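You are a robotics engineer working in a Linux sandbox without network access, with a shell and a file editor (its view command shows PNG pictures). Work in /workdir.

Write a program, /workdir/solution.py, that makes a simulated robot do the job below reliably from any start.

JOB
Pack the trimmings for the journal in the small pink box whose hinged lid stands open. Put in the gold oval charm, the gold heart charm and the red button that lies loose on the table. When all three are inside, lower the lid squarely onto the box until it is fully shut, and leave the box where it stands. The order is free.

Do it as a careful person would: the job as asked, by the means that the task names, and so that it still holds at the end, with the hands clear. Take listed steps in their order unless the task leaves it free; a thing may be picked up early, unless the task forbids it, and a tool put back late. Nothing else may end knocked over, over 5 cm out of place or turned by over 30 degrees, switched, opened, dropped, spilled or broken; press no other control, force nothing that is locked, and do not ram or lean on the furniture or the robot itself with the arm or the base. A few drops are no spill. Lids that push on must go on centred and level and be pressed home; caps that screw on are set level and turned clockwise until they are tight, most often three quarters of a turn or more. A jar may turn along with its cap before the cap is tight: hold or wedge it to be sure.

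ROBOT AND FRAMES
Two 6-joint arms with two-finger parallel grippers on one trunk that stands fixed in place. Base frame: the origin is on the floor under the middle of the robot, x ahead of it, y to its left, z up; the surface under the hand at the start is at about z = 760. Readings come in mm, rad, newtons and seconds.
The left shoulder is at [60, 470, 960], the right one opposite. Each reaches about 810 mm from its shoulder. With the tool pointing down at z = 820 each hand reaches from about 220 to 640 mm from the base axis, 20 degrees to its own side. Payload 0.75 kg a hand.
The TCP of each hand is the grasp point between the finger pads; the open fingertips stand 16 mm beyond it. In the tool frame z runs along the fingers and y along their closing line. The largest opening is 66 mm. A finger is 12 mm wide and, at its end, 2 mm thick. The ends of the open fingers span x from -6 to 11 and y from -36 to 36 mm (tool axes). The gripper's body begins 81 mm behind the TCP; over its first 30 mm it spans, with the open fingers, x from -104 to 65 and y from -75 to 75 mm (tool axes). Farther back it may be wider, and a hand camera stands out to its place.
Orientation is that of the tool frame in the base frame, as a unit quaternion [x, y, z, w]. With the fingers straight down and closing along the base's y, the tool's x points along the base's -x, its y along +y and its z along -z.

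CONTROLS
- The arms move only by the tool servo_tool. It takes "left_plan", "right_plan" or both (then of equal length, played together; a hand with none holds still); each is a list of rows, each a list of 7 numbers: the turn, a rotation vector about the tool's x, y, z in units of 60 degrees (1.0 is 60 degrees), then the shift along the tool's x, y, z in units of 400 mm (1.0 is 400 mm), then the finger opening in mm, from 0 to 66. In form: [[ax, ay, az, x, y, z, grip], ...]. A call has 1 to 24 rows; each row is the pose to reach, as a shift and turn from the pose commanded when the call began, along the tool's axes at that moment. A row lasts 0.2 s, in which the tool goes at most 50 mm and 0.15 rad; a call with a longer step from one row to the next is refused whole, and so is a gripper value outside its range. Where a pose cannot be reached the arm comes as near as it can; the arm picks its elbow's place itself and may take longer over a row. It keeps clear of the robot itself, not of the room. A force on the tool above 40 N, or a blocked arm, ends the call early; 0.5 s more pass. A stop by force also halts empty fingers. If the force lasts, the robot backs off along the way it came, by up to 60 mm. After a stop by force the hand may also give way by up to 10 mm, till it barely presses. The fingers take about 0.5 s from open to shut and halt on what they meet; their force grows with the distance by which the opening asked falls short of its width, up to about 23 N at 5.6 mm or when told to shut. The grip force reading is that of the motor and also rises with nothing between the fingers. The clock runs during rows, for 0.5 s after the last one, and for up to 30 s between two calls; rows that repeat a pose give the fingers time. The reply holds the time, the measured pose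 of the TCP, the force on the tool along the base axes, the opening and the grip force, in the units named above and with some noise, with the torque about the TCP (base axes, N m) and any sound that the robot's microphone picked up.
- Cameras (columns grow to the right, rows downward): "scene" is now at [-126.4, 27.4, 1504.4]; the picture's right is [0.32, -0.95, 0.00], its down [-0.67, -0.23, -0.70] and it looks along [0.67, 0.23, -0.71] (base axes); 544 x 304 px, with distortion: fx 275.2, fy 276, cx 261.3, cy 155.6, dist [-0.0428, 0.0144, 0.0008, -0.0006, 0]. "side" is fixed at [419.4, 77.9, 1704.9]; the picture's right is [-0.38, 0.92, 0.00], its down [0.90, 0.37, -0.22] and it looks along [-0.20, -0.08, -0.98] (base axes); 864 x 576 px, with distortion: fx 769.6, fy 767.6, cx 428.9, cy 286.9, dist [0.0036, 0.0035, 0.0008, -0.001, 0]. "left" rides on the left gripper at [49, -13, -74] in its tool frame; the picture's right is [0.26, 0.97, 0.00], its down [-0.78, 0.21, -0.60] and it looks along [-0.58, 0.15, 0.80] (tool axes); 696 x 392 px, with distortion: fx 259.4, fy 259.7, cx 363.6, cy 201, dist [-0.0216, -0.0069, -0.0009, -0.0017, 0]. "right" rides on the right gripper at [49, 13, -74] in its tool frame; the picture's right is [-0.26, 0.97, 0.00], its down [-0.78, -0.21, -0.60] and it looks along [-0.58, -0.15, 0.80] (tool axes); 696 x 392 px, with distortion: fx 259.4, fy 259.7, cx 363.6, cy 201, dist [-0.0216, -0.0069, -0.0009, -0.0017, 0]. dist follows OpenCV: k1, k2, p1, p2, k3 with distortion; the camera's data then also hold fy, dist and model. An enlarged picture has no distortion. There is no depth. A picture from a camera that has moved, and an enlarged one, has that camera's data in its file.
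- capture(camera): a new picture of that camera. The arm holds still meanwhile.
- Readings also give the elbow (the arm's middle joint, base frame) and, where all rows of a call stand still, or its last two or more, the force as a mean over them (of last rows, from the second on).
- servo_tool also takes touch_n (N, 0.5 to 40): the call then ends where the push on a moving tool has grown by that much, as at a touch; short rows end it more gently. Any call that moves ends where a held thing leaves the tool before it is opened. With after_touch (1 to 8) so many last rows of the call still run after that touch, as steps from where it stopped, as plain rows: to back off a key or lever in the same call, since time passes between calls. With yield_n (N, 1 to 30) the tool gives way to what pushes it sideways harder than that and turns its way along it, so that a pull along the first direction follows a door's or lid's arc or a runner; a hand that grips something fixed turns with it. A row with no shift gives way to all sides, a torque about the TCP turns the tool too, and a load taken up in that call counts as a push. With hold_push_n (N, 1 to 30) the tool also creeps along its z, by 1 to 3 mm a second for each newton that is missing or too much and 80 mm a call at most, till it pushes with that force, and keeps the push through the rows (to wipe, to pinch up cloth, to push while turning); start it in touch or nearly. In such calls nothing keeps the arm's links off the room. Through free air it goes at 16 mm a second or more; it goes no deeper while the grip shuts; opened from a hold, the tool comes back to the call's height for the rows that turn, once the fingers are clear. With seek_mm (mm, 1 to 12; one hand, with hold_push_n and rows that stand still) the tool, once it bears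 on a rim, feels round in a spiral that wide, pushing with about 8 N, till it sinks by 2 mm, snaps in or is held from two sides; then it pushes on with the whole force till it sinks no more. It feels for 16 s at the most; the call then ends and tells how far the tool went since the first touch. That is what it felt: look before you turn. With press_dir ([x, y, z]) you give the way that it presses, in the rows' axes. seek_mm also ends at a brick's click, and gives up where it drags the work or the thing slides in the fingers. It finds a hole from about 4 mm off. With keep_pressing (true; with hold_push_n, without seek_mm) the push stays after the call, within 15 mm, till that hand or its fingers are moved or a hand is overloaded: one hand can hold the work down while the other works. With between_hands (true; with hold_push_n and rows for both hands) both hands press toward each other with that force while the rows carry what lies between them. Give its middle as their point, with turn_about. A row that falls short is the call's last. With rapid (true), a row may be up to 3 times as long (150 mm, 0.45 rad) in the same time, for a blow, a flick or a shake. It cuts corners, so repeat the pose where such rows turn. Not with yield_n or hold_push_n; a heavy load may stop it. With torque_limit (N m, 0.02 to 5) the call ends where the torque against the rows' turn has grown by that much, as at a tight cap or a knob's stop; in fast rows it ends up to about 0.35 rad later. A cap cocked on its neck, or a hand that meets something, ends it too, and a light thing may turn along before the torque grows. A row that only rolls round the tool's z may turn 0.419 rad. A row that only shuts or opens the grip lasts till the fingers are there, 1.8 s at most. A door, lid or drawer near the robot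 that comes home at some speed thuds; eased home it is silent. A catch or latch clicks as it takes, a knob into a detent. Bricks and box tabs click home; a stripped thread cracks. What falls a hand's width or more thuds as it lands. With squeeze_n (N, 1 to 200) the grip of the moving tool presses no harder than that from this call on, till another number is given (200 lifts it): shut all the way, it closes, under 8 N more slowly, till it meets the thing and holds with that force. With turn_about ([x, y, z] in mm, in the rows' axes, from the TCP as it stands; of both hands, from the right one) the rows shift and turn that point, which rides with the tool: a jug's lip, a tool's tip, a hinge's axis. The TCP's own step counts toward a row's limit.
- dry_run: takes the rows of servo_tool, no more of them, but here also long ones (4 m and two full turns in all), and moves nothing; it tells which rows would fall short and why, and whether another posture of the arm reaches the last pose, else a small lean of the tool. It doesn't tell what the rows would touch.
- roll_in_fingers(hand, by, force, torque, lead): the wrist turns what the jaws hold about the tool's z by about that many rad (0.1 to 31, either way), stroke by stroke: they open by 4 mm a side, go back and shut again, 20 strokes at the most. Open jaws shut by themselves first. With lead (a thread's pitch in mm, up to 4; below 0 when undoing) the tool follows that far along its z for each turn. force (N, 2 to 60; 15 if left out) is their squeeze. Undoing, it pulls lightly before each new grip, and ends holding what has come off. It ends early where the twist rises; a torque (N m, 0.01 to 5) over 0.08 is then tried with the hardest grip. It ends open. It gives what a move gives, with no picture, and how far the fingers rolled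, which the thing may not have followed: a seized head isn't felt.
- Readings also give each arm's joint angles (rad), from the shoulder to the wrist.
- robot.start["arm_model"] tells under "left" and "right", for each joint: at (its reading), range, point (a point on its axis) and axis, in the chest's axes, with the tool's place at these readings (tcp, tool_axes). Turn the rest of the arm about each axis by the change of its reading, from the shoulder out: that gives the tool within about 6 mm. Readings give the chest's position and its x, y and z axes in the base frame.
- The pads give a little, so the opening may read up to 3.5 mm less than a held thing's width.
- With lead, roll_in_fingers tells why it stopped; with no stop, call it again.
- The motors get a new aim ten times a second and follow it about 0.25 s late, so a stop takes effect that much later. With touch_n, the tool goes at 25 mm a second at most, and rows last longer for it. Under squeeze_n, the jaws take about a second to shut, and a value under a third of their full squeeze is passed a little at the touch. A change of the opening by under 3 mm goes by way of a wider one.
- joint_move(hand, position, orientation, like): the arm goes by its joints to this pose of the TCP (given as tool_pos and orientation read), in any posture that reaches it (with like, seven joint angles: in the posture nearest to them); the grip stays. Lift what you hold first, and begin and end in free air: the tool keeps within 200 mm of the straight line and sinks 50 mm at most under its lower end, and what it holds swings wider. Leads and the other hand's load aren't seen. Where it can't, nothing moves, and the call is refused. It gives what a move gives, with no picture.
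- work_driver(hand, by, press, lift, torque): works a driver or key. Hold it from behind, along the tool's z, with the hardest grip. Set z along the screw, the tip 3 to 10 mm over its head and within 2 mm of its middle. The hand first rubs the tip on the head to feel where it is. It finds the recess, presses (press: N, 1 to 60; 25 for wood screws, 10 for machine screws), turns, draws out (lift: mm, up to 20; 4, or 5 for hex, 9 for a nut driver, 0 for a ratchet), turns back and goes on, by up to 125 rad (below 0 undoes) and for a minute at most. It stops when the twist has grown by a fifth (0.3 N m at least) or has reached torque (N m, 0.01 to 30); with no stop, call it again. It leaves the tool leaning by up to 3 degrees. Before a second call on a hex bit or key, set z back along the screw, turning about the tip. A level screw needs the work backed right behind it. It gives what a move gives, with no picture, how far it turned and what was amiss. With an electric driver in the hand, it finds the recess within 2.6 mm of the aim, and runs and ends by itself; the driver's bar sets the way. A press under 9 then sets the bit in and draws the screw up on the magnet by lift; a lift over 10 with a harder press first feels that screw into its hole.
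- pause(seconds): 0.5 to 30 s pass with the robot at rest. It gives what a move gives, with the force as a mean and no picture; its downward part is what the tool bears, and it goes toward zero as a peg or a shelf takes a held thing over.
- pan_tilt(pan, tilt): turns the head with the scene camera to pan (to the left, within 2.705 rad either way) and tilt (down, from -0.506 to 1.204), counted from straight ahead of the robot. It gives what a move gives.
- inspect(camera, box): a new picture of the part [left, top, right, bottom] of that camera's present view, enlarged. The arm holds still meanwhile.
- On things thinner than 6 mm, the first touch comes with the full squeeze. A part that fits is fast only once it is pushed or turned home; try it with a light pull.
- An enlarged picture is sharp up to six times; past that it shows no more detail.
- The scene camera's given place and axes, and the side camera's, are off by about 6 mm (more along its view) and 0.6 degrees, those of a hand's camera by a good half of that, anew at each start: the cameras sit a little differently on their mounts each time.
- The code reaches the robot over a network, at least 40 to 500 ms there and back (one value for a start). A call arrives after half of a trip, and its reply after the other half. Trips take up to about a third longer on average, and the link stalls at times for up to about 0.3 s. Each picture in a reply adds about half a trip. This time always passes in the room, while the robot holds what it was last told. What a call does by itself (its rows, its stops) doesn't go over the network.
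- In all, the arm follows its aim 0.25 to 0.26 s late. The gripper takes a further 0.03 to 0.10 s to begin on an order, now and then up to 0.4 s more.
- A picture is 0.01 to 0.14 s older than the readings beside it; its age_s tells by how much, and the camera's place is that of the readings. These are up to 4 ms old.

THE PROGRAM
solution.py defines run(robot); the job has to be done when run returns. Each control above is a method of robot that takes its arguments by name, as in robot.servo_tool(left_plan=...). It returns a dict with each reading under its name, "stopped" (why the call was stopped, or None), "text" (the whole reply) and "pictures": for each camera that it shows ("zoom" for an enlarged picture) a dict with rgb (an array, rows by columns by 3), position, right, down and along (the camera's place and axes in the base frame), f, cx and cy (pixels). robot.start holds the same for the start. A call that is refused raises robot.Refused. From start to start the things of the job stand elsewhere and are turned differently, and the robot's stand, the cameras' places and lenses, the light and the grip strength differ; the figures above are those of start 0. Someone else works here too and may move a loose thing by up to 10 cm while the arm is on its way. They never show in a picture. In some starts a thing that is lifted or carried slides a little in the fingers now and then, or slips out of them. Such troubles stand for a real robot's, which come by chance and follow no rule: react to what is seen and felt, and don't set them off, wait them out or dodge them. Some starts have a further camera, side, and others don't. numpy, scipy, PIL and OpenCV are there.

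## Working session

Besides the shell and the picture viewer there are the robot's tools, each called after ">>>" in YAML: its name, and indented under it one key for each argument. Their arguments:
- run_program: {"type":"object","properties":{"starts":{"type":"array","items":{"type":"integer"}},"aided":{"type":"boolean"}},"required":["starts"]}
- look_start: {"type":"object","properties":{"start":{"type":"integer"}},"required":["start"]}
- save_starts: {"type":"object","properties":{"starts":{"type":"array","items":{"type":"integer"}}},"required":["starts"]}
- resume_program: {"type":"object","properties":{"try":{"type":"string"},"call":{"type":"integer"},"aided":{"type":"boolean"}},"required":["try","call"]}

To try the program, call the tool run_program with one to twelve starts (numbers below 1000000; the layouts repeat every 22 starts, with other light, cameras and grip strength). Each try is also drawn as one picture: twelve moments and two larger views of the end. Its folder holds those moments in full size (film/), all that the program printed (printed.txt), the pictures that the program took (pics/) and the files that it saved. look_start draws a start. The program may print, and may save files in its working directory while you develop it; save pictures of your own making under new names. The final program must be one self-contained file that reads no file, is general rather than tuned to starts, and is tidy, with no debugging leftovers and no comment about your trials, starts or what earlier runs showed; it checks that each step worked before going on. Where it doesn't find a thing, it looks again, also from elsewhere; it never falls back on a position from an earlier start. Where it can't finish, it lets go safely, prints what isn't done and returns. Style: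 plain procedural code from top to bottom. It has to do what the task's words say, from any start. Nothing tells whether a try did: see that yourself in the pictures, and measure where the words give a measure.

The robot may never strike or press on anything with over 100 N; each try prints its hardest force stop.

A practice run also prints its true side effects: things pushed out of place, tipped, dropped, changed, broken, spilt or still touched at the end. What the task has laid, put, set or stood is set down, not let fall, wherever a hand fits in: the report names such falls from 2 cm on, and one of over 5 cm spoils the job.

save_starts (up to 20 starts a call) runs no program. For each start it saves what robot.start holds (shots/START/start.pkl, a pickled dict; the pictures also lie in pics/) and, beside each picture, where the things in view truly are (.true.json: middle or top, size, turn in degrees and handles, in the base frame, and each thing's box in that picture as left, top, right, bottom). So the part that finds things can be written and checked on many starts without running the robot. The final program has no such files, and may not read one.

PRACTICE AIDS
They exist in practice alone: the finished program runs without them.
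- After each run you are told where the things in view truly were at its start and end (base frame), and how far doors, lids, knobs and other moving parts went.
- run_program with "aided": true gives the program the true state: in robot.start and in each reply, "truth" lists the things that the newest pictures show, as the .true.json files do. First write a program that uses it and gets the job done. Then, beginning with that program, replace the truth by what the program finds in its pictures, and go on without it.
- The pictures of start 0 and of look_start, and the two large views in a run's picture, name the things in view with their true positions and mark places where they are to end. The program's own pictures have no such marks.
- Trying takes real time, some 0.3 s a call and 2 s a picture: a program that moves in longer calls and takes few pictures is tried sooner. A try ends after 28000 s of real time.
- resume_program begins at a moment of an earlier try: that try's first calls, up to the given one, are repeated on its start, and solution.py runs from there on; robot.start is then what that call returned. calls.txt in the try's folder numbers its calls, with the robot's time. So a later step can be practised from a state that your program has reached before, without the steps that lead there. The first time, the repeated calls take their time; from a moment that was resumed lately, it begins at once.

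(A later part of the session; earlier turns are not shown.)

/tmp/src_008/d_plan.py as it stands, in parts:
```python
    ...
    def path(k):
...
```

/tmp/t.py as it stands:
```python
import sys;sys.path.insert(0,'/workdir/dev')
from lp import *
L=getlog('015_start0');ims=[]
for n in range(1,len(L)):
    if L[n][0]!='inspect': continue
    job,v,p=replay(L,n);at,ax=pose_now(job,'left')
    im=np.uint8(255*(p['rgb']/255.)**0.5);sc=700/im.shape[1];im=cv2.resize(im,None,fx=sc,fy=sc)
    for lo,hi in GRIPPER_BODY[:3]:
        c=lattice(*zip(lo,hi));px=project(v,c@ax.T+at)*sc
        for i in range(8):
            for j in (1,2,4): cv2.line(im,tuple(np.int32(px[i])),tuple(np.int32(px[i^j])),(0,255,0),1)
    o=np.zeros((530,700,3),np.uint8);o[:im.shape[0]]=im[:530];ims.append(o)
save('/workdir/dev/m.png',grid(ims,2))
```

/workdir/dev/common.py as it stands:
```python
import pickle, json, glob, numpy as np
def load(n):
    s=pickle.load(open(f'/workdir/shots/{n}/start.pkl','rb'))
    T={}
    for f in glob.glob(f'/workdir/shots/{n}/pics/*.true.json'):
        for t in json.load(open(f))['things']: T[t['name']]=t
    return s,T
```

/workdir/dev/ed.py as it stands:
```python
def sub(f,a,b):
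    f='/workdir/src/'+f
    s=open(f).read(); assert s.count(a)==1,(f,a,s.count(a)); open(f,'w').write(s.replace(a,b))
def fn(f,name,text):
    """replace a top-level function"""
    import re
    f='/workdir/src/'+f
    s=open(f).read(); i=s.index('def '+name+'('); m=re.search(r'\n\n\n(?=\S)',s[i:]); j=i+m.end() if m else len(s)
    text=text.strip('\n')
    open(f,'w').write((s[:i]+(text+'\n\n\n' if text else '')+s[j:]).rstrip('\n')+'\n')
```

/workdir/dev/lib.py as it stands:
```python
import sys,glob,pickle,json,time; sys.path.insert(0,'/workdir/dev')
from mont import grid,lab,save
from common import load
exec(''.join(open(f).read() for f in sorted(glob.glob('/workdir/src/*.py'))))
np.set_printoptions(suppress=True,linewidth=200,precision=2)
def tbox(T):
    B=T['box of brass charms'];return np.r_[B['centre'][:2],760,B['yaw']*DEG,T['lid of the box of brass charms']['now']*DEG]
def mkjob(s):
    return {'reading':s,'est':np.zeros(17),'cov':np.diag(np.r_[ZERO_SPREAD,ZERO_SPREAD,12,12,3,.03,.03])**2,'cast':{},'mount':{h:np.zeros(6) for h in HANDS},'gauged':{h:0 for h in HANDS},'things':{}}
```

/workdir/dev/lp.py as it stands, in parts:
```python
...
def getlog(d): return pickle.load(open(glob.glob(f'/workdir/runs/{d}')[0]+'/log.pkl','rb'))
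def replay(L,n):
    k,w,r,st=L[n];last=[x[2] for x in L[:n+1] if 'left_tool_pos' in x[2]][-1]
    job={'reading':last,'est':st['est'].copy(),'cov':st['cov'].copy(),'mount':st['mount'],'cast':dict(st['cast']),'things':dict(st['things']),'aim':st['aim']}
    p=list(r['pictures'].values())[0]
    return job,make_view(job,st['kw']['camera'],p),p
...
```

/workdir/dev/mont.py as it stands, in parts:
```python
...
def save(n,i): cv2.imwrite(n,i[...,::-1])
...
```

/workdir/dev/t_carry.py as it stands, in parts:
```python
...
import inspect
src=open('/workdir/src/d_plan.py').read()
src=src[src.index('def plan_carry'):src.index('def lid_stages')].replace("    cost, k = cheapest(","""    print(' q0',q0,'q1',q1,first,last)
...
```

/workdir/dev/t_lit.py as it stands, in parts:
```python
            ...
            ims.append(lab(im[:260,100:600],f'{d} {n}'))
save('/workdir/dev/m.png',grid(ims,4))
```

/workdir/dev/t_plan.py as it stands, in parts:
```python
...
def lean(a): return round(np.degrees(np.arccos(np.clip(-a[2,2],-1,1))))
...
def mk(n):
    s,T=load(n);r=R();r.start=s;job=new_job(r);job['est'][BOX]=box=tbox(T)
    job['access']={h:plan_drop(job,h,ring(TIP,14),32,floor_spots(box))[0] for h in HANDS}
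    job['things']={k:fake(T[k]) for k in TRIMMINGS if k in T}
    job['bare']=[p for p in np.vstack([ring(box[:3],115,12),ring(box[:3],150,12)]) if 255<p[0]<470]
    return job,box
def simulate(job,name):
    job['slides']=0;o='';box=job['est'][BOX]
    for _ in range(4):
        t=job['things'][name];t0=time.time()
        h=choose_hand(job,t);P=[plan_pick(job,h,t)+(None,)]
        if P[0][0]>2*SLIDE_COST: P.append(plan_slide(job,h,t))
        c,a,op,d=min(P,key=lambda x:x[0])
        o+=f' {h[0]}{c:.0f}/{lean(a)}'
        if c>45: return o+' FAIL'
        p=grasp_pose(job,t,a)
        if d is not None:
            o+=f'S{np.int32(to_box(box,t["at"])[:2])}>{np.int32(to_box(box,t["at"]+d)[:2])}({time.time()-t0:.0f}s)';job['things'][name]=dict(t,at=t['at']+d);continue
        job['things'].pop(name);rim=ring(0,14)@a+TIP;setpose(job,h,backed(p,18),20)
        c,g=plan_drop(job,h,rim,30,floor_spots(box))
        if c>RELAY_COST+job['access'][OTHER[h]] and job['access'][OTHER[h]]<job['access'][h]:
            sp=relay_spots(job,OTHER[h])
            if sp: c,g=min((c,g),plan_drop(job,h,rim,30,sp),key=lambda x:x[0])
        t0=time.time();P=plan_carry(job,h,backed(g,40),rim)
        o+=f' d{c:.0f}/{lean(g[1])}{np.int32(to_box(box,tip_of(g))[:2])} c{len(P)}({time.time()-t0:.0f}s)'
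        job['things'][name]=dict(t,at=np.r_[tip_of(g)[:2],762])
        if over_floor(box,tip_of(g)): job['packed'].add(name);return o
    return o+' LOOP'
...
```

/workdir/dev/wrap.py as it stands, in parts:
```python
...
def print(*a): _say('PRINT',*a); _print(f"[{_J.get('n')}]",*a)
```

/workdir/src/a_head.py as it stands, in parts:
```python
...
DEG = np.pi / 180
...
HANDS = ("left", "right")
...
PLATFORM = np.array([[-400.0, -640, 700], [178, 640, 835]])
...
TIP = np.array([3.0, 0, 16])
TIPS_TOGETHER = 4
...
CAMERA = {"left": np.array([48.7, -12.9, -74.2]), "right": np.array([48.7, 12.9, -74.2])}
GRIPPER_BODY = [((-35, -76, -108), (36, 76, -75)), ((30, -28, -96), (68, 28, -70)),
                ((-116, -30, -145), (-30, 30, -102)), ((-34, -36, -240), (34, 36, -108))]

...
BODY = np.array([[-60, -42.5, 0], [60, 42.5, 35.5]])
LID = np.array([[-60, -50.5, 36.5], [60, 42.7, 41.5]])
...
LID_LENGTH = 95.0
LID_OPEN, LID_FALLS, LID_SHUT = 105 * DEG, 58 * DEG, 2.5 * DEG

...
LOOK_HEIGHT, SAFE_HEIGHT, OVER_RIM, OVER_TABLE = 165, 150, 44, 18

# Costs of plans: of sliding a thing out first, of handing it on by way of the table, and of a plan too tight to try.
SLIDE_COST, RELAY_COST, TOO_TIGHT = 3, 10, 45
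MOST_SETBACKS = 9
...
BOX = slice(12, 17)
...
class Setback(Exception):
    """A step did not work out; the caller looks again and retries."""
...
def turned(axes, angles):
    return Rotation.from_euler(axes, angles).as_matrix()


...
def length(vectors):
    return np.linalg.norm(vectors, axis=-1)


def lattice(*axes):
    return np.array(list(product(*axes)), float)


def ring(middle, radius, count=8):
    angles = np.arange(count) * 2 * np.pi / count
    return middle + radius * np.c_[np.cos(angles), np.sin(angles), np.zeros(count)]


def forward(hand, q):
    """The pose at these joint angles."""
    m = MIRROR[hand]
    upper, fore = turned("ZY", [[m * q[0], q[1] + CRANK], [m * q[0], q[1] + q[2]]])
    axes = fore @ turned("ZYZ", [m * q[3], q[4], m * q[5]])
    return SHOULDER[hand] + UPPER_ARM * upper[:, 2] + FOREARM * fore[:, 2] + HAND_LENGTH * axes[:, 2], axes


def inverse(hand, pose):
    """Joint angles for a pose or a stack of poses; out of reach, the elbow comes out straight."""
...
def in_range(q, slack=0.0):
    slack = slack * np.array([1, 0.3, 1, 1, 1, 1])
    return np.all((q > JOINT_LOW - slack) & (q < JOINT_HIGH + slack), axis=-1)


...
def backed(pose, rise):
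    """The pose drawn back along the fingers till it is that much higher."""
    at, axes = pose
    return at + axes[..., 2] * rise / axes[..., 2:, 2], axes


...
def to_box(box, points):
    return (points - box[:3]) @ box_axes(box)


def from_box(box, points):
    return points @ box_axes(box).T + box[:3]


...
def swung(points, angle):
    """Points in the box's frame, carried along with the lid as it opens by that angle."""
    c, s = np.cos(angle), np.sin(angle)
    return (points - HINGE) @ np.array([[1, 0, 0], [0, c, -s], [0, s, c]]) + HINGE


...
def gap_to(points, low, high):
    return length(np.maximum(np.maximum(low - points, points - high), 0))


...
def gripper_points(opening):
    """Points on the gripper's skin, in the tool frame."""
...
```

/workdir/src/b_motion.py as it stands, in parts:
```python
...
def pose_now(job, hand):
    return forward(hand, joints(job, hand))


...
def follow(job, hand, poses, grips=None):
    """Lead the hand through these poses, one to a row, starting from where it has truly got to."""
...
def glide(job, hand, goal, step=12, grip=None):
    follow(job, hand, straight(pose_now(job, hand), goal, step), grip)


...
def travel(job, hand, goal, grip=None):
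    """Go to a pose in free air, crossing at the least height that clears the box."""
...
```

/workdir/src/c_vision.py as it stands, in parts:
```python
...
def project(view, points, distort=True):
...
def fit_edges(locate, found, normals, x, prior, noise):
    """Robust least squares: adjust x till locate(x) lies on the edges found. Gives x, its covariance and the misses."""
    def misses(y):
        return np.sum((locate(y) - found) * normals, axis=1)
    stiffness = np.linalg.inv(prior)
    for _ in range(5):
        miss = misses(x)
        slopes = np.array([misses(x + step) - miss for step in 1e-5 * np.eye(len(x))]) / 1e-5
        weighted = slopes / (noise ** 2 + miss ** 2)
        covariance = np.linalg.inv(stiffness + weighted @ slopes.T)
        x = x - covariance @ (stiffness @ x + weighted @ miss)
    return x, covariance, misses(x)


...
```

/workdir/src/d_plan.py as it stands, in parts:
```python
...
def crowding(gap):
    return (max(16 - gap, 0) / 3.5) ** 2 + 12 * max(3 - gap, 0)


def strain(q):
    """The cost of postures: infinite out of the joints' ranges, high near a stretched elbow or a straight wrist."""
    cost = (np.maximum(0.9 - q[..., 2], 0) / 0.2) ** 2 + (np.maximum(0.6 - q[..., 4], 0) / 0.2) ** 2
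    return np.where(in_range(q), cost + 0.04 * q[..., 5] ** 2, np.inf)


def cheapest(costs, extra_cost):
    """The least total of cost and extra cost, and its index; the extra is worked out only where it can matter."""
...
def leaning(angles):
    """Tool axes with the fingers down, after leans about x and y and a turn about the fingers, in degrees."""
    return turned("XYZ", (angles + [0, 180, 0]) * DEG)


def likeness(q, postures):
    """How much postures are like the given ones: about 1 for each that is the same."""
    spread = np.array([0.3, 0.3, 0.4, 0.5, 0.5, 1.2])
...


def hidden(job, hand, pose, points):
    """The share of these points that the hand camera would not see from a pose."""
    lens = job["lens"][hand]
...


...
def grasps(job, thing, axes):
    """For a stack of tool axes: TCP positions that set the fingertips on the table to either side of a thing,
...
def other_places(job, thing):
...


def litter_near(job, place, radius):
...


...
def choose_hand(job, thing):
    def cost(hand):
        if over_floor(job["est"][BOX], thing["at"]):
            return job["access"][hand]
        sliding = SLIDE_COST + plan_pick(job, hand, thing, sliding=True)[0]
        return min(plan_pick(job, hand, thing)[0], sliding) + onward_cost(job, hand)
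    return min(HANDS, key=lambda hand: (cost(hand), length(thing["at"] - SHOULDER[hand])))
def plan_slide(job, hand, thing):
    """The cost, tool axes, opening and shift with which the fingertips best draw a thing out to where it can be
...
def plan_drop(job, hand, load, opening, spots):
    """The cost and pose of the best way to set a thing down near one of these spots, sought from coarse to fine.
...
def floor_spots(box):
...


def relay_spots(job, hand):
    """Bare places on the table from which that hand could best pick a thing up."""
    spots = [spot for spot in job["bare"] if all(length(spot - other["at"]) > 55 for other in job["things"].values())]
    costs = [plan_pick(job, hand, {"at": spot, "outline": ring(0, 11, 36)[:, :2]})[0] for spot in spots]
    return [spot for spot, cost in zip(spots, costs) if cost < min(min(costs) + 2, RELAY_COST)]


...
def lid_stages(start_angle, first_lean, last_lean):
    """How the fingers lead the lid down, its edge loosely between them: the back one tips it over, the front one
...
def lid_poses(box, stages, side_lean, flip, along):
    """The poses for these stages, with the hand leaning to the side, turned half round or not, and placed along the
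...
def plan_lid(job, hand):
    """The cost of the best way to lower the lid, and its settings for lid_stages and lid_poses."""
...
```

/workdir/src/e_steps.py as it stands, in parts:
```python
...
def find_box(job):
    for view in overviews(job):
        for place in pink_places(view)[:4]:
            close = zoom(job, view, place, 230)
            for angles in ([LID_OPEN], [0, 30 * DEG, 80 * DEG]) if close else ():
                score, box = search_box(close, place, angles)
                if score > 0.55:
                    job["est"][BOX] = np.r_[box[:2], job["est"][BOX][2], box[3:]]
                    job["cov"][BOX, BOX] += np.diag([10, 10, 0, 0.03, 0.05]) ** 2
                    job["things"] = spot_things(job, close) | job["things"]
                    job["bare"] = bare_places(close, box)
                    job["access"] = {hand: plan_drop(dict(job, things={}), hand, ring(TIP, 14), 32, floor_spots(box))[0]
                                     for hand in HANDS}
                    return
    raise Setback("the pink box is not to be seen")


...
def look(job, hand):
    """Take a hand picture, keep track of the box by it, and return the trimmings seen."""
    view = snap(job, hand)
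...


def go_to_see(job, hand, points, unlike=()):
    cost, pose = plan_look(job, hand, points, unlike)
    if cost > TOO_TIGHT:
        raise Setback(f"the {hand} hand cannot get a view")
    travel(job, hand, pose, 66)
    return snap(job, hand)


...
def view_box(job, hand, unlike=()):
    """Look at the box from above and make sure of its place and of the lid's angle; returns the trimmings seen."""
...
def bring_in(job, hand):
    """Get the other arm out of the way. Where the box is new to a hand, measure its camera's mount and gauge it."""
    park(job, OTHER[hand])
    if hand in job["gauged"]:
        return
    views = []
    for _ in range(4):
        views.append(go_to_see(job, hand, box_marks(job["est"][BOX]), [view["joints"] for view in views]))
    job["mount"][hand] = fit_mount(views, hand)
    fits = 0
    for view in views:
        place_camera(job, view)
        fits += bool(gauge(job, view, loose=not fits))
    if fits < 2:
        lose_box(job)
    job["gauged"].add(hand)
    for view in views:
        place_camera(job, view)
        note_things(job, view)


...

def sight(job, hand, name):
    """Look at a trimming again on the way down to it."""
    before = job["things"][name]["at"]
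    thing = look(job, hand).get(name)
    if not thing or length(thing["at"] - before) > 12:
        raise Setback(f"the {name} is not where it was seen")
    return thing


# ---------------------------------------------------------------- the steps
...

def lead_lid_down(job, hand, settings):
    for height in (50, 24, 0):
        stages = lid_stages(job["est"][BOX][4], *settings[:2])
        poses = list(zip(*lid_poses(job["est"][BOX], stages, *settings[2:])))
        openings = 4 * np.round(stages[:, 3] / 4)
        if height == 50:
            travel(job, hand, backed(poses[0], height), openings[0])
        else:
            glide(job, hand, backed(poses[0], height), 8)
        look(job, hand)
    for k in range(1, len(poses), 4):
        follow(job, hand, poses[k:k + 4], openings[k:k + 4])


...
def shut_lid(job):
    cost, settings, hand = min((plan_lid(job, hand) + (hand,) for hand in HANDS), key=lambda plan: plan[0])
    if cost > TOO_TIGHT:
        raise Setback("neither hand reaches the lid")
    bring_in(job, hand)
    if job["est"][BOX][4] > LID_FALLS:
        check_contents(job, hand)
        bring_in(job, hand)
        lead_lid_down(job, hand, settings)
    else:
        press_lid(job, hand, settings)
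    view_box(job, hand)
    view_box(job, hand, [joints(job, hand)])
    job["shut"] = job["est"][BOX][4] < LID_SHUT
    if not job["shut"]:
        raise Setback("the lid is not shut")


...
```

>>> run_program:
  starts: [0]
  aided: true

```text
start 0: the program ran to its end; ended at 31 s after 18 calls; force stops 0; side effects: none; picture: runs/015_start0/film.png
truly, at the start (base frame, mm): oval charm middle [373.0, 187.0, 761.0], turned -171.0 degrees; box of brass charms middle [414.0, -7.0, 778.0], turned 68.0 degrees; heart charm middle [461.0, -195.0, 761.0], turned 48.0 degrees; button middle [404.0, -151.0, 762.0], turned 116.0 degrees; lid of the box of brass charms middle [359.0, 16.0, 842.0], turned to 105.0 degrees (shut 0.0, open 105.0); square acrylic block middle [552.0, -172.0, 770.0], turned -77.0 degrees; long lettering stamp middle [552.0, -172.0, 764.0], turned 103.0 degrees; ink pad lid middle [614.0, -278.0, 766.0], turned -4.0 degrees; pink ledger card middle [616.0, 33.0, 763.0], turned -82.0 degrees; black ink pad middle [659.0, -159.0, 771.0], turned -74.0 degrees; scrap paper sheet middle [656.0, 72.0, 763.0], its own corners [[522.0, 219.0, 763.0], [565.0, -104.0, 763.0], [789.0, -74.0, 763.0], [746.0, 249.0, 763.0]], 100% lying open; small monogram stamp middle [728.0, -199.0, 764.0], turned -106.0 degrees; grey pear stamp middle [740.0, -245.0, 765.0], turned -90.0 degrees
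truly, at the end (base frame, mm): oval charm middle [373.0, 187.0, 761.0], turned -171.0 degrees; box of brass charms middle [414.0, -7.0, 778.0], turned 68.0 degrees; heart charm middle [461.0, -195.0, 761.0], turned 48.0 degrees; button middle [404.0, -151.0, 762.0], turned 116.0 degrees; lid of the box of brass charms middle [359.0, 16.0, 842.0], turned to 105.0 degrees (shut 0.0, open 105.0); white tag middle [540.0, -610.0, 760.0], turned -96.0 degrees; heat tool switch middle [660.0, -621.0, 820.0], slid to 0.0 (shut 0.0, open 12.0); heat tool cord middle [462.0, -796.0, 765.0]; kraft backing card middle [535.0, -750.0, 760.0], turned -86.0 degrees; heat tool middle [660.0, -608.0, 788.0], turned -90.0 degrees; ink pad lid middle [614.0, -278.0, 766.0], turned -4.0 degrees
truly, parts that move: lid of the box of brass charms turns from 0 (shut) to 105 (open) degrees: 105 at the start, 105 to 105 on the way, 105 at the end; heat tool switch slides from 0 (shut) to 12 (open) mm: 0 at the start, 0 to 0 on the way, 0 at the end
```

```bash
cd /workdir/dev && sed -i 's/014_/015_/; s/480/700/g; s/360/530/g; s/grid(ims,4)/grid(ims,2)/' /tmp/t.py && python /tmp/t.py
```

```text
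(no output)
```

View /workdir/dev/m.png

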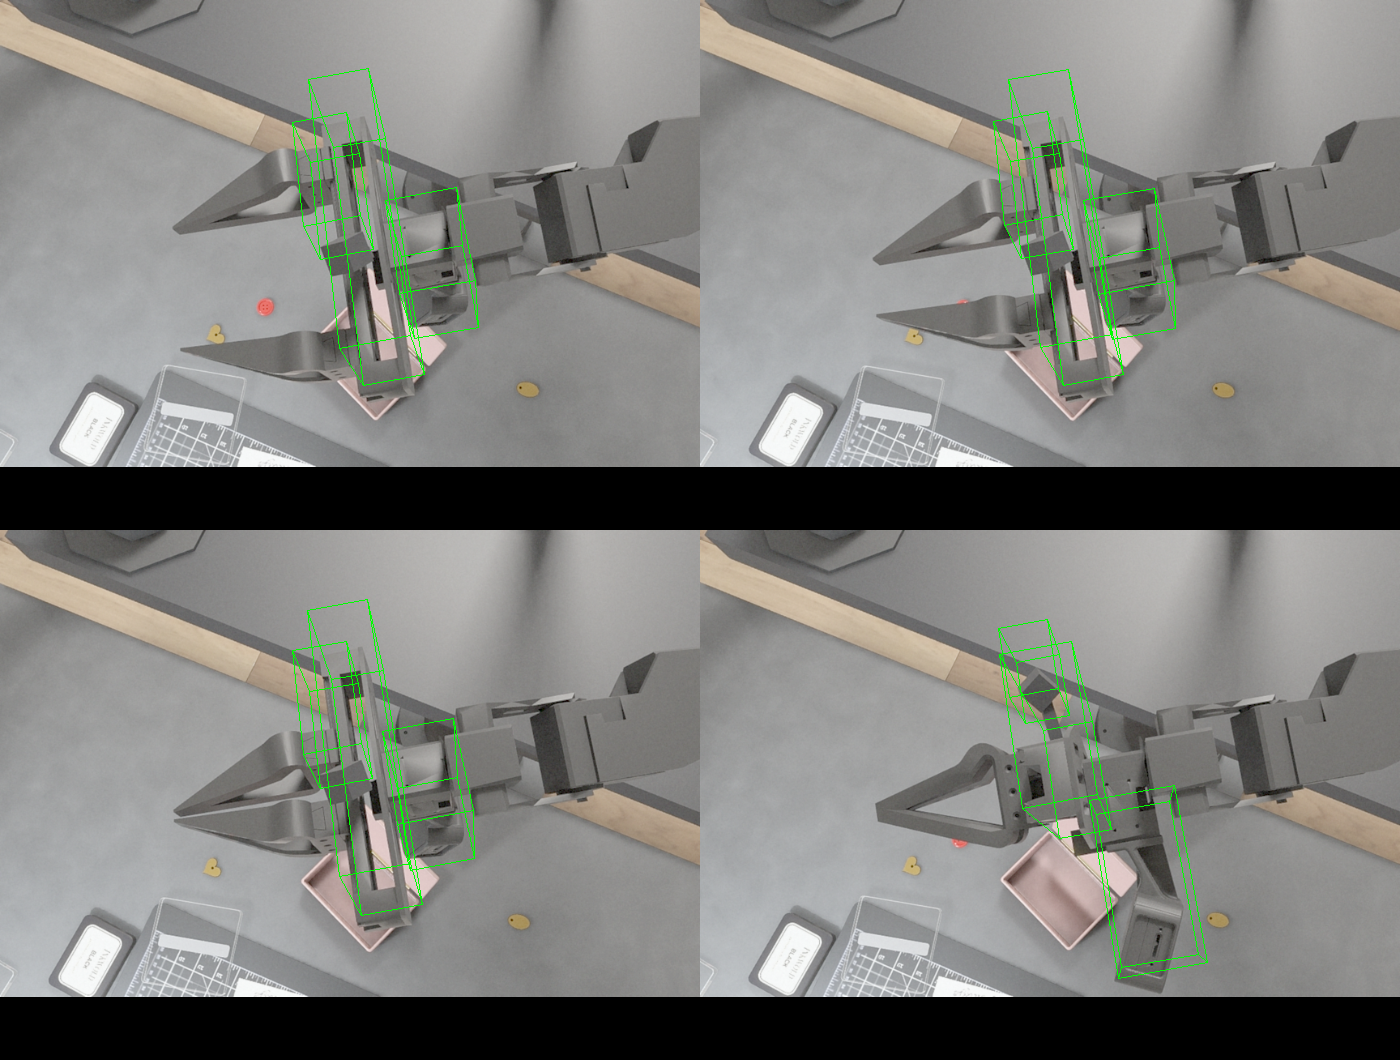

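```bash
cd /workdir/dev && cat > /tmp/t2.py <<'E'
import sys;sys.path.insert(0,'/workdir/dev')
from lp import *
L=getlog('015_start0');ims=[]
n=[n for n in range(1,len(L)) if L[n][0]=='inspect'][-1]
job,v,p=replay(L,n);at,ax=pose_now(job,'left')
im=np.uint8(255*np.clip(p['rgb']/130.,0,1)**0.6);sc=1400/im.shape[1];im=cv2.resize(im,None,fx=sc,fy=sc,interpolation=cv2.INTER_CUBIC)
off=np.array([878-700,812-530])*2-project(v,np.array([3.5,0,16])@ax.T+at)*sc
print(off)
for lo,hi in [((-29,-76,-108),(29,76,-78)),((36,-28,-96),(66,2,-70)),GRIPPER_BODY[2]]:
    c=lattice(*zip(lo,hi));px=project(v,c@ax.T+at)*sc+off
    for i in range(8):
        for j in (1,2,4): cv2.line(im,tuple(np.int32(px[i])),tuple(np.int32(px[i^j])),(0,255,0),1)
save('/workdir/dev/m.png',im[200:,300:1100])
E
python /tmp/t2.py
cat > t_cov.py <<'E'
from t_plan import *
import lib
lib.GRIPPER_BODY[:2]=[((-29,-76,-108),(29,76,-78)),((36,-28,-96),(66,28,-70))]
opts=lattice(range(0,360,10),range(20,60,4),range(0,360,10));AX=turned('ZYZ',(opts+[0,180,0])*DEG)
skin=gripper_points(4);body=skin[skin[:,2]<-60]
AX=AX[((body-TIP)@AX[:,2].T).min(axis=0)>12]
def clearance(box,pose):
    world = skin @ pose[1].T + pose[0]
    points = to_box(box, world)
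    return min(gap_to(world, *PLATFORM).min() - 15,gap_to(swung(points, -box[4]), *LID).min(),gap_to(points,*BODY).min())
def best(job,box,p):
    b=(-9,0,0)
    for h in HANDS:
        at=p-AX@TIP
        ok=np.nonzero(in_range(inverse(h,(at,AX))))[0]
        for k in ok: b=max(b,(clearance(box,(at[k],AX[k])),lean(AX[k]),round(57*np.arcsin(AX[k][2,1]))))
    return b
for n in map(int,sys.argv[2:]):
    s,T=load(n);box=tbox(T);box[4]=float(sys.argv[1])*DEG
    print(n,' | '.join(' '.join('%2.0f(%d,%d)'%best(None,box,from_box(box,np.array([x,y,3.]))) for x in (-40,-12,12,40)) for y in (66,84,100)),flush=True)
E
echo 2 5 8 11 15 16 18 | xargs -P 2 -n 4 python t_cov.py 105 | sort -n
```

```text
[19.11 54.1 ]
2 12(44,26)  4(44,37)  3(40,-24) 17(44,-26) | 27(44,32)  5(44,37)  6(44,-32) 28(44,-32) | 33(44,37)  7(40,39) 16(44,0) 30(44,7)
5 16(40,0) 17(40,-6) 17(40,-6) 20(44,-14) | 11(28,9) 12(28,0) 13(28,0) 16(40,-29) | 20(44,37) 10(20,0) 10(20,0) 25(44,-37)
8  5(44,26)  3(44,-32)  5(44,-26) 19(44,-26) | 14(44,32)  3(40,-34)  9(44,-37) 30(44,-32) | 20(44,37)  3(40,13) 22(44,0) 38(44,-37)
11  0(44,44)  0(44,44)  1(36,-27)  4(44,-26) |  0(44,44)  0(44,44)  3(44,-37) 13(44,-32) |  0(44,44)  0(44,44)  1(44,-26) 18(44,-37)
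15 17(44,20)  8(44,-7)  2(40,19)  9(44,-26) | 25(44,26) 14(44,0)  6(40,6) 19(44,-32) | 37(44,-14) 23(40,0) 12(44,7) 29(44,-37)
16 19(44,26)  8(44,-7)  3(44,7)  0(40,24) | 28(44,-14) 20(44,-7)  6(44,7)  4(44,20) | 42(44,-14) 26(44,0) 18(44,7) 15(44,-37)
18 14(44,20)  4(44,37)  1(44,-20)  1(44,-7) | 29(44,32)  7(44,32)  3(28,14) 12(44,-32) | 35(44,37) 17(44,0)  3(36,-12) 18(44,-37)
```

View /workdir/dev/m.png

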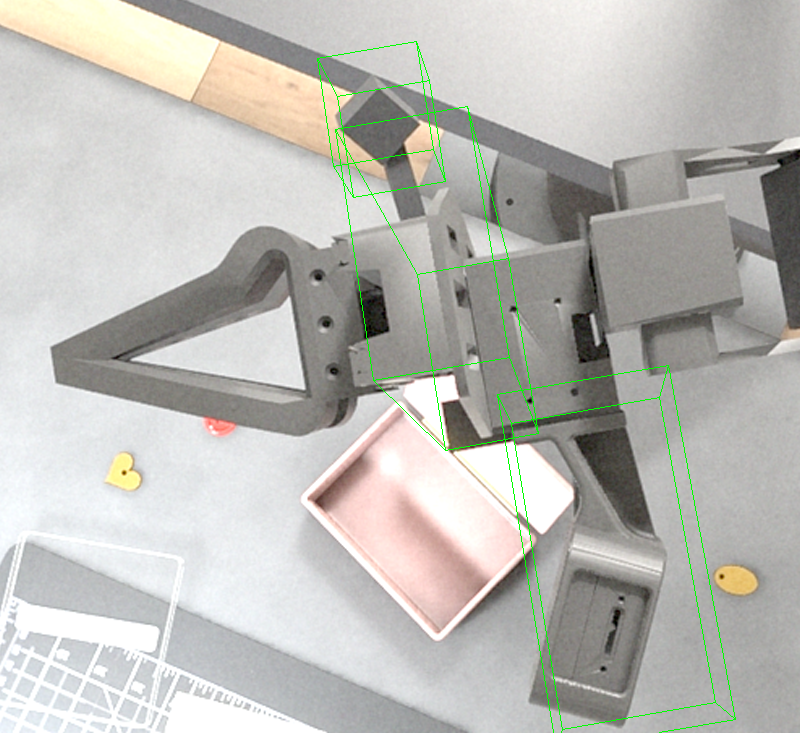

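```bash
cd /workdir/dev && cp -r ../src /tmp/src_013 && cat > /tmp/e.py <<'E'
import sys;sys.path.insert(0,'/workdir/dev')
from ed import *
sub('a_head.py','''GRIPPER_BODY = [((-35, -76, -108), (36, 76, -75)), ((30, -28, -96), (68, 28, -70)),
''','''GRIPPER_BODY = [((-27, -76, -108), (27, 76, -77)), ((-36, -45, -108), (36, 45, -77)), ((30, -26, -96), (65, 26, -72)),
''')
fn('d_plan.py','plan_pick','''
def best_way_down(job, hand, thing, axes, costs, openings, last_openings):
    """Of these ways down to a thing, the best one once reach, room and view are counted: its cost, axes and opening."""
    box, avoid = job["est"][BOX], other_places(job, thing)
    at = grasps(job, thing, axes)[0]
    q = inverse(hand, (at, axes))
    costs = costs + strain(q) + 3 * likeness(q, job["failed"][hand])
    costs[~in_range(inverse(hand, backed((at, axes), SAFE_HEIGHT)), 0.1)] = np.inf

    def extra_cost(k):
        poses = [backed((at[k], axes[k]), height) for height in (0, 25, 50, 80, 120)]
        gap = clearance(box, poses[0], gripper_points(last_openings[k]), avoid)
        if gap < 1:
            return np.inf
        gap = min(gap, *[clearance(box, pose, gripper_points(openings[k]), avoid) for pose in poses[1:]])
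        return crowding(gap) + 20 * max(hidden(job, hand, pose, ring(thing["at"], 14)) for pose in poses[:4])
    cost, k = cheapest(costs, extra_cost)
    return cost, axes[k], openings[k]


def plan_pick(job, hand, thing):
    """To get hold of so thin an edge, the fingers have to stand nearly upright, and both on the bare table."""
    turn, lean, play = lattice(range(0, 360, 10), range(-20, 21, 5), (20, 10)).T
    axes = turned("ZY", np.c_[turn, lean + 180] * DEG)
    _, widths, skews = grasps(job, thing, axes)
    costs = (lean / 7) ** 2 + (skews / 2.5) ** 2 + widths - widths.min() + (20 - play) / 2
    costs += litter_near(job, thing["at"], 30) + sum(8 * (length(miss - thing["at"]) < 25) for miss in job["misses"])
    return best_way_down(job, hand, thing, axes, costs, *[np.round(widths + play)] * 2)


def plan_touch(job, hand, thing):
    """To put their tips on a thing, the fingers may lean any way."""
    axes = leaning(lattice(range(-42, 43, 7), range(-42, 43, 7), range(0, 360, 12)))
    costs = SLIDE_COST + 10 * (1 + axes[:, 2, 2]) + 5 * axes[:, 2, 1] ** 2
    return best_way_down(job, hand, thing, axes, costs, [42] * len(axes), [TIPS_TOGETHER] * len(axes))
''')
sub('d_plan.py','''        sliding = SLIDE_COST + plan_pick(job, hand, thing, sliding=True)[0]
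''','''        sliding = SLIDE_COST + plan_touch(job, hand, thing)[0]
''')
sub('d_plan.py','plan_pick(job, hand, thing, sliding=True)','plan_touch(job, hand, thing)')
E
python /tmp/e.py
cat > t_cov.py <<'E'
from t_plan import *
def best(job,box,p):
    t=dict(job['things']['heart charm'],at=p);job=dict(job,things={'heart charm':t})
    r=min((plan_touch(job,h,t)[0],h) for h in HANDS)
    if r[0]>99: return ' - '
    return '%d/%d'%(r[0],min(99,plan_slide(job,r[1],t)[0]))
for n in map(int,sys.argv[1:]):
  job,box=mk(n)
  for a in (105,80):
    job['est'][BOX][4]=a*DEG;t0=time.time()
    print(n,a,' | '.join(' '.join(best(job,box,from_box(box,np.array([x,y,3.]))) for x in (-40,-12,12,40)) for y in (66,84,100)),'%.0fs'%(time.time()-t0),flush=True)
E
echo 2 5 8 11 15 16 18 | OMP_NUM_THREADS=1 OPENBLAS_NUM_THREADS=1 xargs -P 2 -n 4 python t_cov.py | sort -n
```

```text
2 105 16/25  -   -  19/29 | 10/14  -   -  11/15 | 6/9 46/66  -  7/10 25s
2 80 13/19 28/99 31/38 10/14 | 4/6 10/16 11/17 5/7 | 4/6 7/12 4/8 4/6 25s
5 105 12/34 12/39 12/31 9/64 | 10/30 9/31 9/41 7/13 | 10/29 10/30 10/30 9/17 55s
5 80 6/13 6/29 6/26 6/25 | 3/6 4/15 4/8 4/7 | 3/99 6/12 5/13 4/15 36s
8 105  -   -   -  16/22 |  -   -  36/53 6/10 | 16/26  -  18/30 5/8 20s
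8 80  -   -  16/32 8/12 | 16/25 16/99 5/11 4/7 | 6/11 13/99 4/8 4/7 18s
11 105  -   -   -   -  |  -   -   -  20/26 |  -   -   -  19/24 30s
11 80  -   -   -  17/99 |  -   -  18/25 10/14 |  -  18/35 14/21 5/9 33s
15 105 16/23  -   -   -  | 11/17  -   -  17/21 | 5/9 15/20  -  16/21 23s
15 80 11/15 18/22  -  15/21 | 4/6 5/8 10/15 6/8 | 3/5 4/6 4/7 5/9 23s
16 105 14/22  -   -   -  | 7/11 14/21  -   -  | 5/9 12/16 38/43 20/34 25s
16 80 7/10 10/14 14/23  -  | 4/6 4/8 8/12 11/16 | 3/5 4/7 4/7 6/10 23s
18 105 15/25  -   -   -  | 9/13  -   -  45/66 | 5/10 25/45  -  18/34 19s
18 80 13/17 32/43  -   -  | 5/8 6/9  -  12/31 | 3/7 4/8 11/20 9/35 17s
```

```bash
cd /workdir && cat > /tmp/e.py <<'E'
import sys;sys.path.insert(0,'/workdir/dev')
from ed import *
sub('a_head.py','LID_OPEN, LID_FALLS, LID_SHUT = 105 * DEG, 58 * DEG, 2.5 * DEG','LID_OPEN, LID_TIPPED, LID_FALLS, LID_SHUT = 105 * DEG, 80 * DEG, 58 * DEG, 2.5 * DEG')
sub('a_head.py','''# Costs of plans: of sliding a thing out first, of handing it on by way of the table, and of a plan too tight to try.
SLIDE_COST, RELAY_COST, TOO_TIGHT = 3, 10, 45''','''# Costs of plans: of sliding a thing out first, of handing it on by way of the table, of tipping the lid forward
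# to get behind the box, and of a plan too tight to try.
SLIDE_COST, RELAY_COST, TIPPING_COST, TOO_TIGHT = 3, 10, 14, 45''')
sub('d_plan.py','''def relay_spots(job, hand):''','''def access_costs(job):
    """What it costs each hand to get into the empty box."""
    spots = floor_spots(job["est"][BOX])
    return {hand: plan_drop(dict(job, things={}), hand, ring(TIP, 14), 32, spots)[0] for hand in HANDS}


def tipping_cost(job, thing):
    """The cost of sliding a thing out, and of getting into the box, if the lid is first tipped forward."""
    if job["est"][BOX][4] < LID_TIPPED + 10 * DEG:
        return np.inf
    tipped = dict(job, est=np.r_[job["est"][:-1], LID_TIPPED])
    return TIPPING_COST + min(plan_slide(tipped, hand, thing)[0] for hand in HANDS) + min(access_costs(tipped).values())


def relay_spots(job, hand):''')
sub('e_steps.py','''                    job["access"] = {hand: plan_drop(dict(job, things={}), hand, ring(TIP, 14), 32, floor_spots(box))[0]
                                     for hand in HANDS}
''','''                    job["access"] = access_costs(job)
''')
fn('e_steps.py','sight','''
def sight(job, hand, name):
    """Look at a trimming again on the way down to it."""
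    before = job["things"][name]
    thing = job["things"][name] = look(job, hand).get(name, before)
    if thing is before or length(thing["at"] - before["at"]) > 12:
        raise Setback(f"the {name} is not where it was seen")
    return thing
''')
sub('e_steps.py','''    if cost > TOO_TIGHT:
        raise Setback(f"there is no room to get at the {name}")
''','''    if cost > 2 * TIPPING_COST and cost > tipping_cost(job, thing):
        tip_lid(job)
        return
    if cost > TOO_TIGHT:
        raise Setback(f"there is no room to get at the {name}")
''')
fn('e_steps.py','lead_lid_down','''
def ready_for_lid(job):
    """Bring in the hand that best reaches the lid. Gives that hand and its settings for lowering the lid."""
    cost, settings, hand = min((plan_lid(job, hand) + (hand,) for hand in HANDS), key=lambda plan: plan[0])
    if cost > TOO_TIGHT:
        raise Setback("neither hand reaches the lid")
    bring_in(job, hand)
    return hand, settings


def lead_lid_down(job, hand, settings, lowest=-np.inf):
    """Take the lid's edge loosely between the fingers and lower it, all the way or to the given angle."""
    for height in (50, 24, 0):
        stages = lid_stages(job["est"][BOX][4], *settings[:2])
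        poses = list(zip(*lid_poses(job["est"][BOX], stages, *settings[2:])))
        openings = 4 * np.round(stages[:, 3] / 4)
        if height == 50:
            travel(job, hand, backed(poses[0], height), openings[0])
        else:
            glide(job, hand, backed(poses[0], height), 8)
        look(job, hand)
    end = np.sum(stages[:, 0] + 6 * DEG > lowest)
    for k in range(1, end, 4):
        follow(job, hand, poses[k:end][:4], openings[k:end][:4])


def tip_lid(job):
    """Tip the lid forward, to where its hinge still holds it up."""
    hand, settings = ready_for_lid(job)
    lead_lid_down(job, hand, settings, LID_TIPPED)
    view_box(job, hand)
    job["access"] = access_costs(job)
''')
sub('e_steps.py','''    cost, settings, hand = min((plan_lid(job, hand) + (hand,) for hand in HANDS), key=lambda plan: plan[0])
    if cost > TOO_TIGHT:
        raise Setback("neither hand reaches the lid")
    bring_in(job, hand)
    if job["est"]''','''    hand, settings = ready_for_lid(job)
    if job["est"]''')
sub('e_steps.py','''        for _ in range(4):
            if not job["load"]:''','''        for _ in range(5):
            if not job["load"]:''')
E
python /tmp/e.py; grep -v 'gauge\|plan_pick' runs/013_start4/trace.txt | sed 's/dq \[[^]]*\]//' | cut -c1-170 | awk -F'[][]' '$2>=49 && $2<=84'
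```

```text
[49] pick_up>pinch_up>touch_down l (array([-0. , -0. , -1.5]),) tip(box) [159.   51.9   0.7] F [-11.8, 6.3, 5.1] g 38.1 0.0
[50] pick_up>pinch_up>touch_down l (array([-0. , -0. , -1.5]),) tip(box) [159.1  51.4  -0.4] F [-9.4, 5.9, 6.3] g 38.2 0.5
[51] pick_up>pinch_up>touch_down l (array([-0. , -0. , -1.5]),) tip(box) [159.1  51.2  -0.4] F [-10.7, 6.9, 6.5] g 38.4 1.4
[52] pick_up>pinch_up>touch_down l (array([-0. , -0. , -1.5]),) tip(box) [159.   51.   -0.5] F [-11.8, 6.4, 10.6] g 38.6 2.1
[53] pick_up>pinch_up>touch_down l (array([0. , 0. , 3.2]),) tip(box) [159.1  50.9  -0.5] F [-8.3, 3.5, 8.5] g 38.7 2.6
[54] pick_up>pinch_up>touch_down l (array([0. , 0. , 2.5]),) tip(box) [159.1  51.1  -0.4] F [-7.3, 4.4, 4.5] g 38.6 1.8
[55]    seen left oval [481.1 262.8] [28.6 18.1] m0.3;
[56] pick_up>pinch_up l (0,) tip(box) [159.1  51.3  -0.4] F [-1.6, 1.6, 2.9] g 16.6 33.3
[57] pick_up>pinch_up>rise>glide l 2 tip(box) [158.5  53.1  15. ] err [-1.9  0.4 -3. ]  F [-0.8, 1.2, -9.0] g 16.6 clr 31 lid 105.0
[57]    plan_drop left 9.1 5 [-16.3  -9.3   5.2] 1.6s
[57]    plan_carry 15 0.2s
[58] TEXT stopped in row 8 (left hand): the held thing left the tool; the commanded pose is now the measured one None t: 99.2
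[58] PRINT Setback: the left arm stopped short: stopped in row 8 (left hand): the held thing left the tool; the commanded pose is now the measured one
[58] PRINT Setback: the oval charm slipped out of the fingers
[59] get_clear l (19,) tip(box) [93.2 21.1 46.2] F [-0.5, 0.2, 0.2] g 19.0 0.1
[60] get_clear>rise>glide l 8 tip(box) [106.    4.1 156.3] err [0.  0.3 6.3]  F [-27.0, 14.4, -5.3] g 19.0 clr 78 lid 105.0
[61] pick_up>locate>go_to_see>travel l 14 tip(box) [ 68.1  57.6 167.6] err [-0.8 -1.1  2.6]  F [15.8, -12.9, 0.3] g 65.9 clr 34 lid 105.0
[62]    seen left butt [ 336.7 -166. ] [21.6 20.3] m0.0; oval [474.6 189.3] [27.  17.9] m0.2; hear [ 423.3 -195.8] [23.8 20. ] m0.6;
[63] pick_up>travel l 9 tip(box) [127.9  22.8 154.6] err [-0.6  0.1  4.6]  F [-20.6, 8.1, -3.6] g 37.0 clr 74 lid 105.0
[64] pick_up>travel>glide l 6 tip(box) [107.   23.5  71.8] err [-0.7  0.5  0.8]  F [5.3, -2.2, 5.3] g 37.0 clr 36 lid 105.0
[65]    seen left oval [474.5 188.8] [27.8 17.7] m0.2;
[66] pick_up>glide l 6 tip(box) [96.3 23.7 29. ] err [0.4 0.6 0. ]  F [4.4, -1.5, 5.0] g 37.0 clr 21 lid 105.0
[67]    seen left oval [473.9 189.3] [28.  17.5] m0.3;
[68] pick_up>pinch_up>glide l 3 tip(box) [90.  23.9  7.5] err [-0.6 -0.4 -1.5]  F [4.9, -3.0, 3.3] g 37.0 clr 16 lid 105.0
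[69]    seen left oval [473.4 189.7] [28.5 17.6] m0.4;
[70] pick_up>pinch_up>glide l 1 tip(box) [89.1 24.2  4.1] err [-1.1 -0.2  0.1]  F [-14.7, 9.7, 5.6] g 37.0 clr 16 lid 105.0
[71] pick_up>pinch_up>touch_down l (array([-0. , -0. , -1.5]),) tip(box) [89.2 23.9  3.1] F [-15.0, 8.6, 4.4] g 37.0 0.1
[72] pick_up>pinch_up>touch_down l (array([-0. , -0. , -1.5]),) tip(box) [89.2 23.3  2.9] F [-11.5, 6.8, 5.5] g 37.0 0.1
[73] pick_up>pinch_up>touch_down l (array([-0. , -0. , -1.5]),) tip(box) [89.4 22.7  1.8] F [-11.2, 7.1, 5.6] g 37.1 0.0
[74] pick_up>pinch_up>touch_down l (array([-0. , -0. , -1.5]),) tip(box) [89.4 22.5  1.8] F [-13.3, 8.0, 7.1] g 37.4 1.8
[75] pick_up>pinch_up>touch_down l (array([-0. , -0. , -1.5]),) tip(box) [89.5 22.3  1.8] F [-14.5, 9.3, 9.6] g 37.6 2.2
[76] pick_up>pinch_up>touch_down l (array([0. , 0. , 2.9]),) tip(box) [89.4 22.3  1.8] F [-14.8, 7.7, 7.2] g 37.4 1.4
[77] pick_up>pinch_up>touch_down l (array([0. , 0. , 2.1]),) tip(box) [89.4 22.1  1.9] F [-13.9, 7.7, 4.3] g 37.1 0.4
[78]    seen left oval [472.8 189.8] [28.9 17.9] m0.4;
[79] pick_up>pinch_up l (0,) tip(box) [89.7 21.7  2.3] F [-5.8, 4.0, 3.5] g 16.0 33.1
[80] pick_up>pinch_up>rise>glide l 2 tip(box) [94.4 22.1 20.5] err [-0.1  0.7  2.5]  F [3.1, -2.6, -8.1] g 0.0 clr 20 lid 105.0
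[80] PRINT Setback: the oval charm slipped out of the fingers
[81] get_clear l (19,) tip(box) [95.  21.6 21.7] F [8.6, -4.4, -6.5] g 19.0 0.0
[82] get_clear>rise>glide l 9 tip(box) [128.6  22.3 150. ] err [-1.1  0.3 -0. ]  F [-2.9, 0.9, -7.9] g 19.0 clr 77 lid 105.0
[83] pick_up>locate>bring_in>park>rise>glide l 2 tip(box) [133.9  22.  168.5] err [ 0.3 -0.2 -1.5]  F [-0.5, -0.6, -9.2] g 19.0 clr 89 lid 105.0
```

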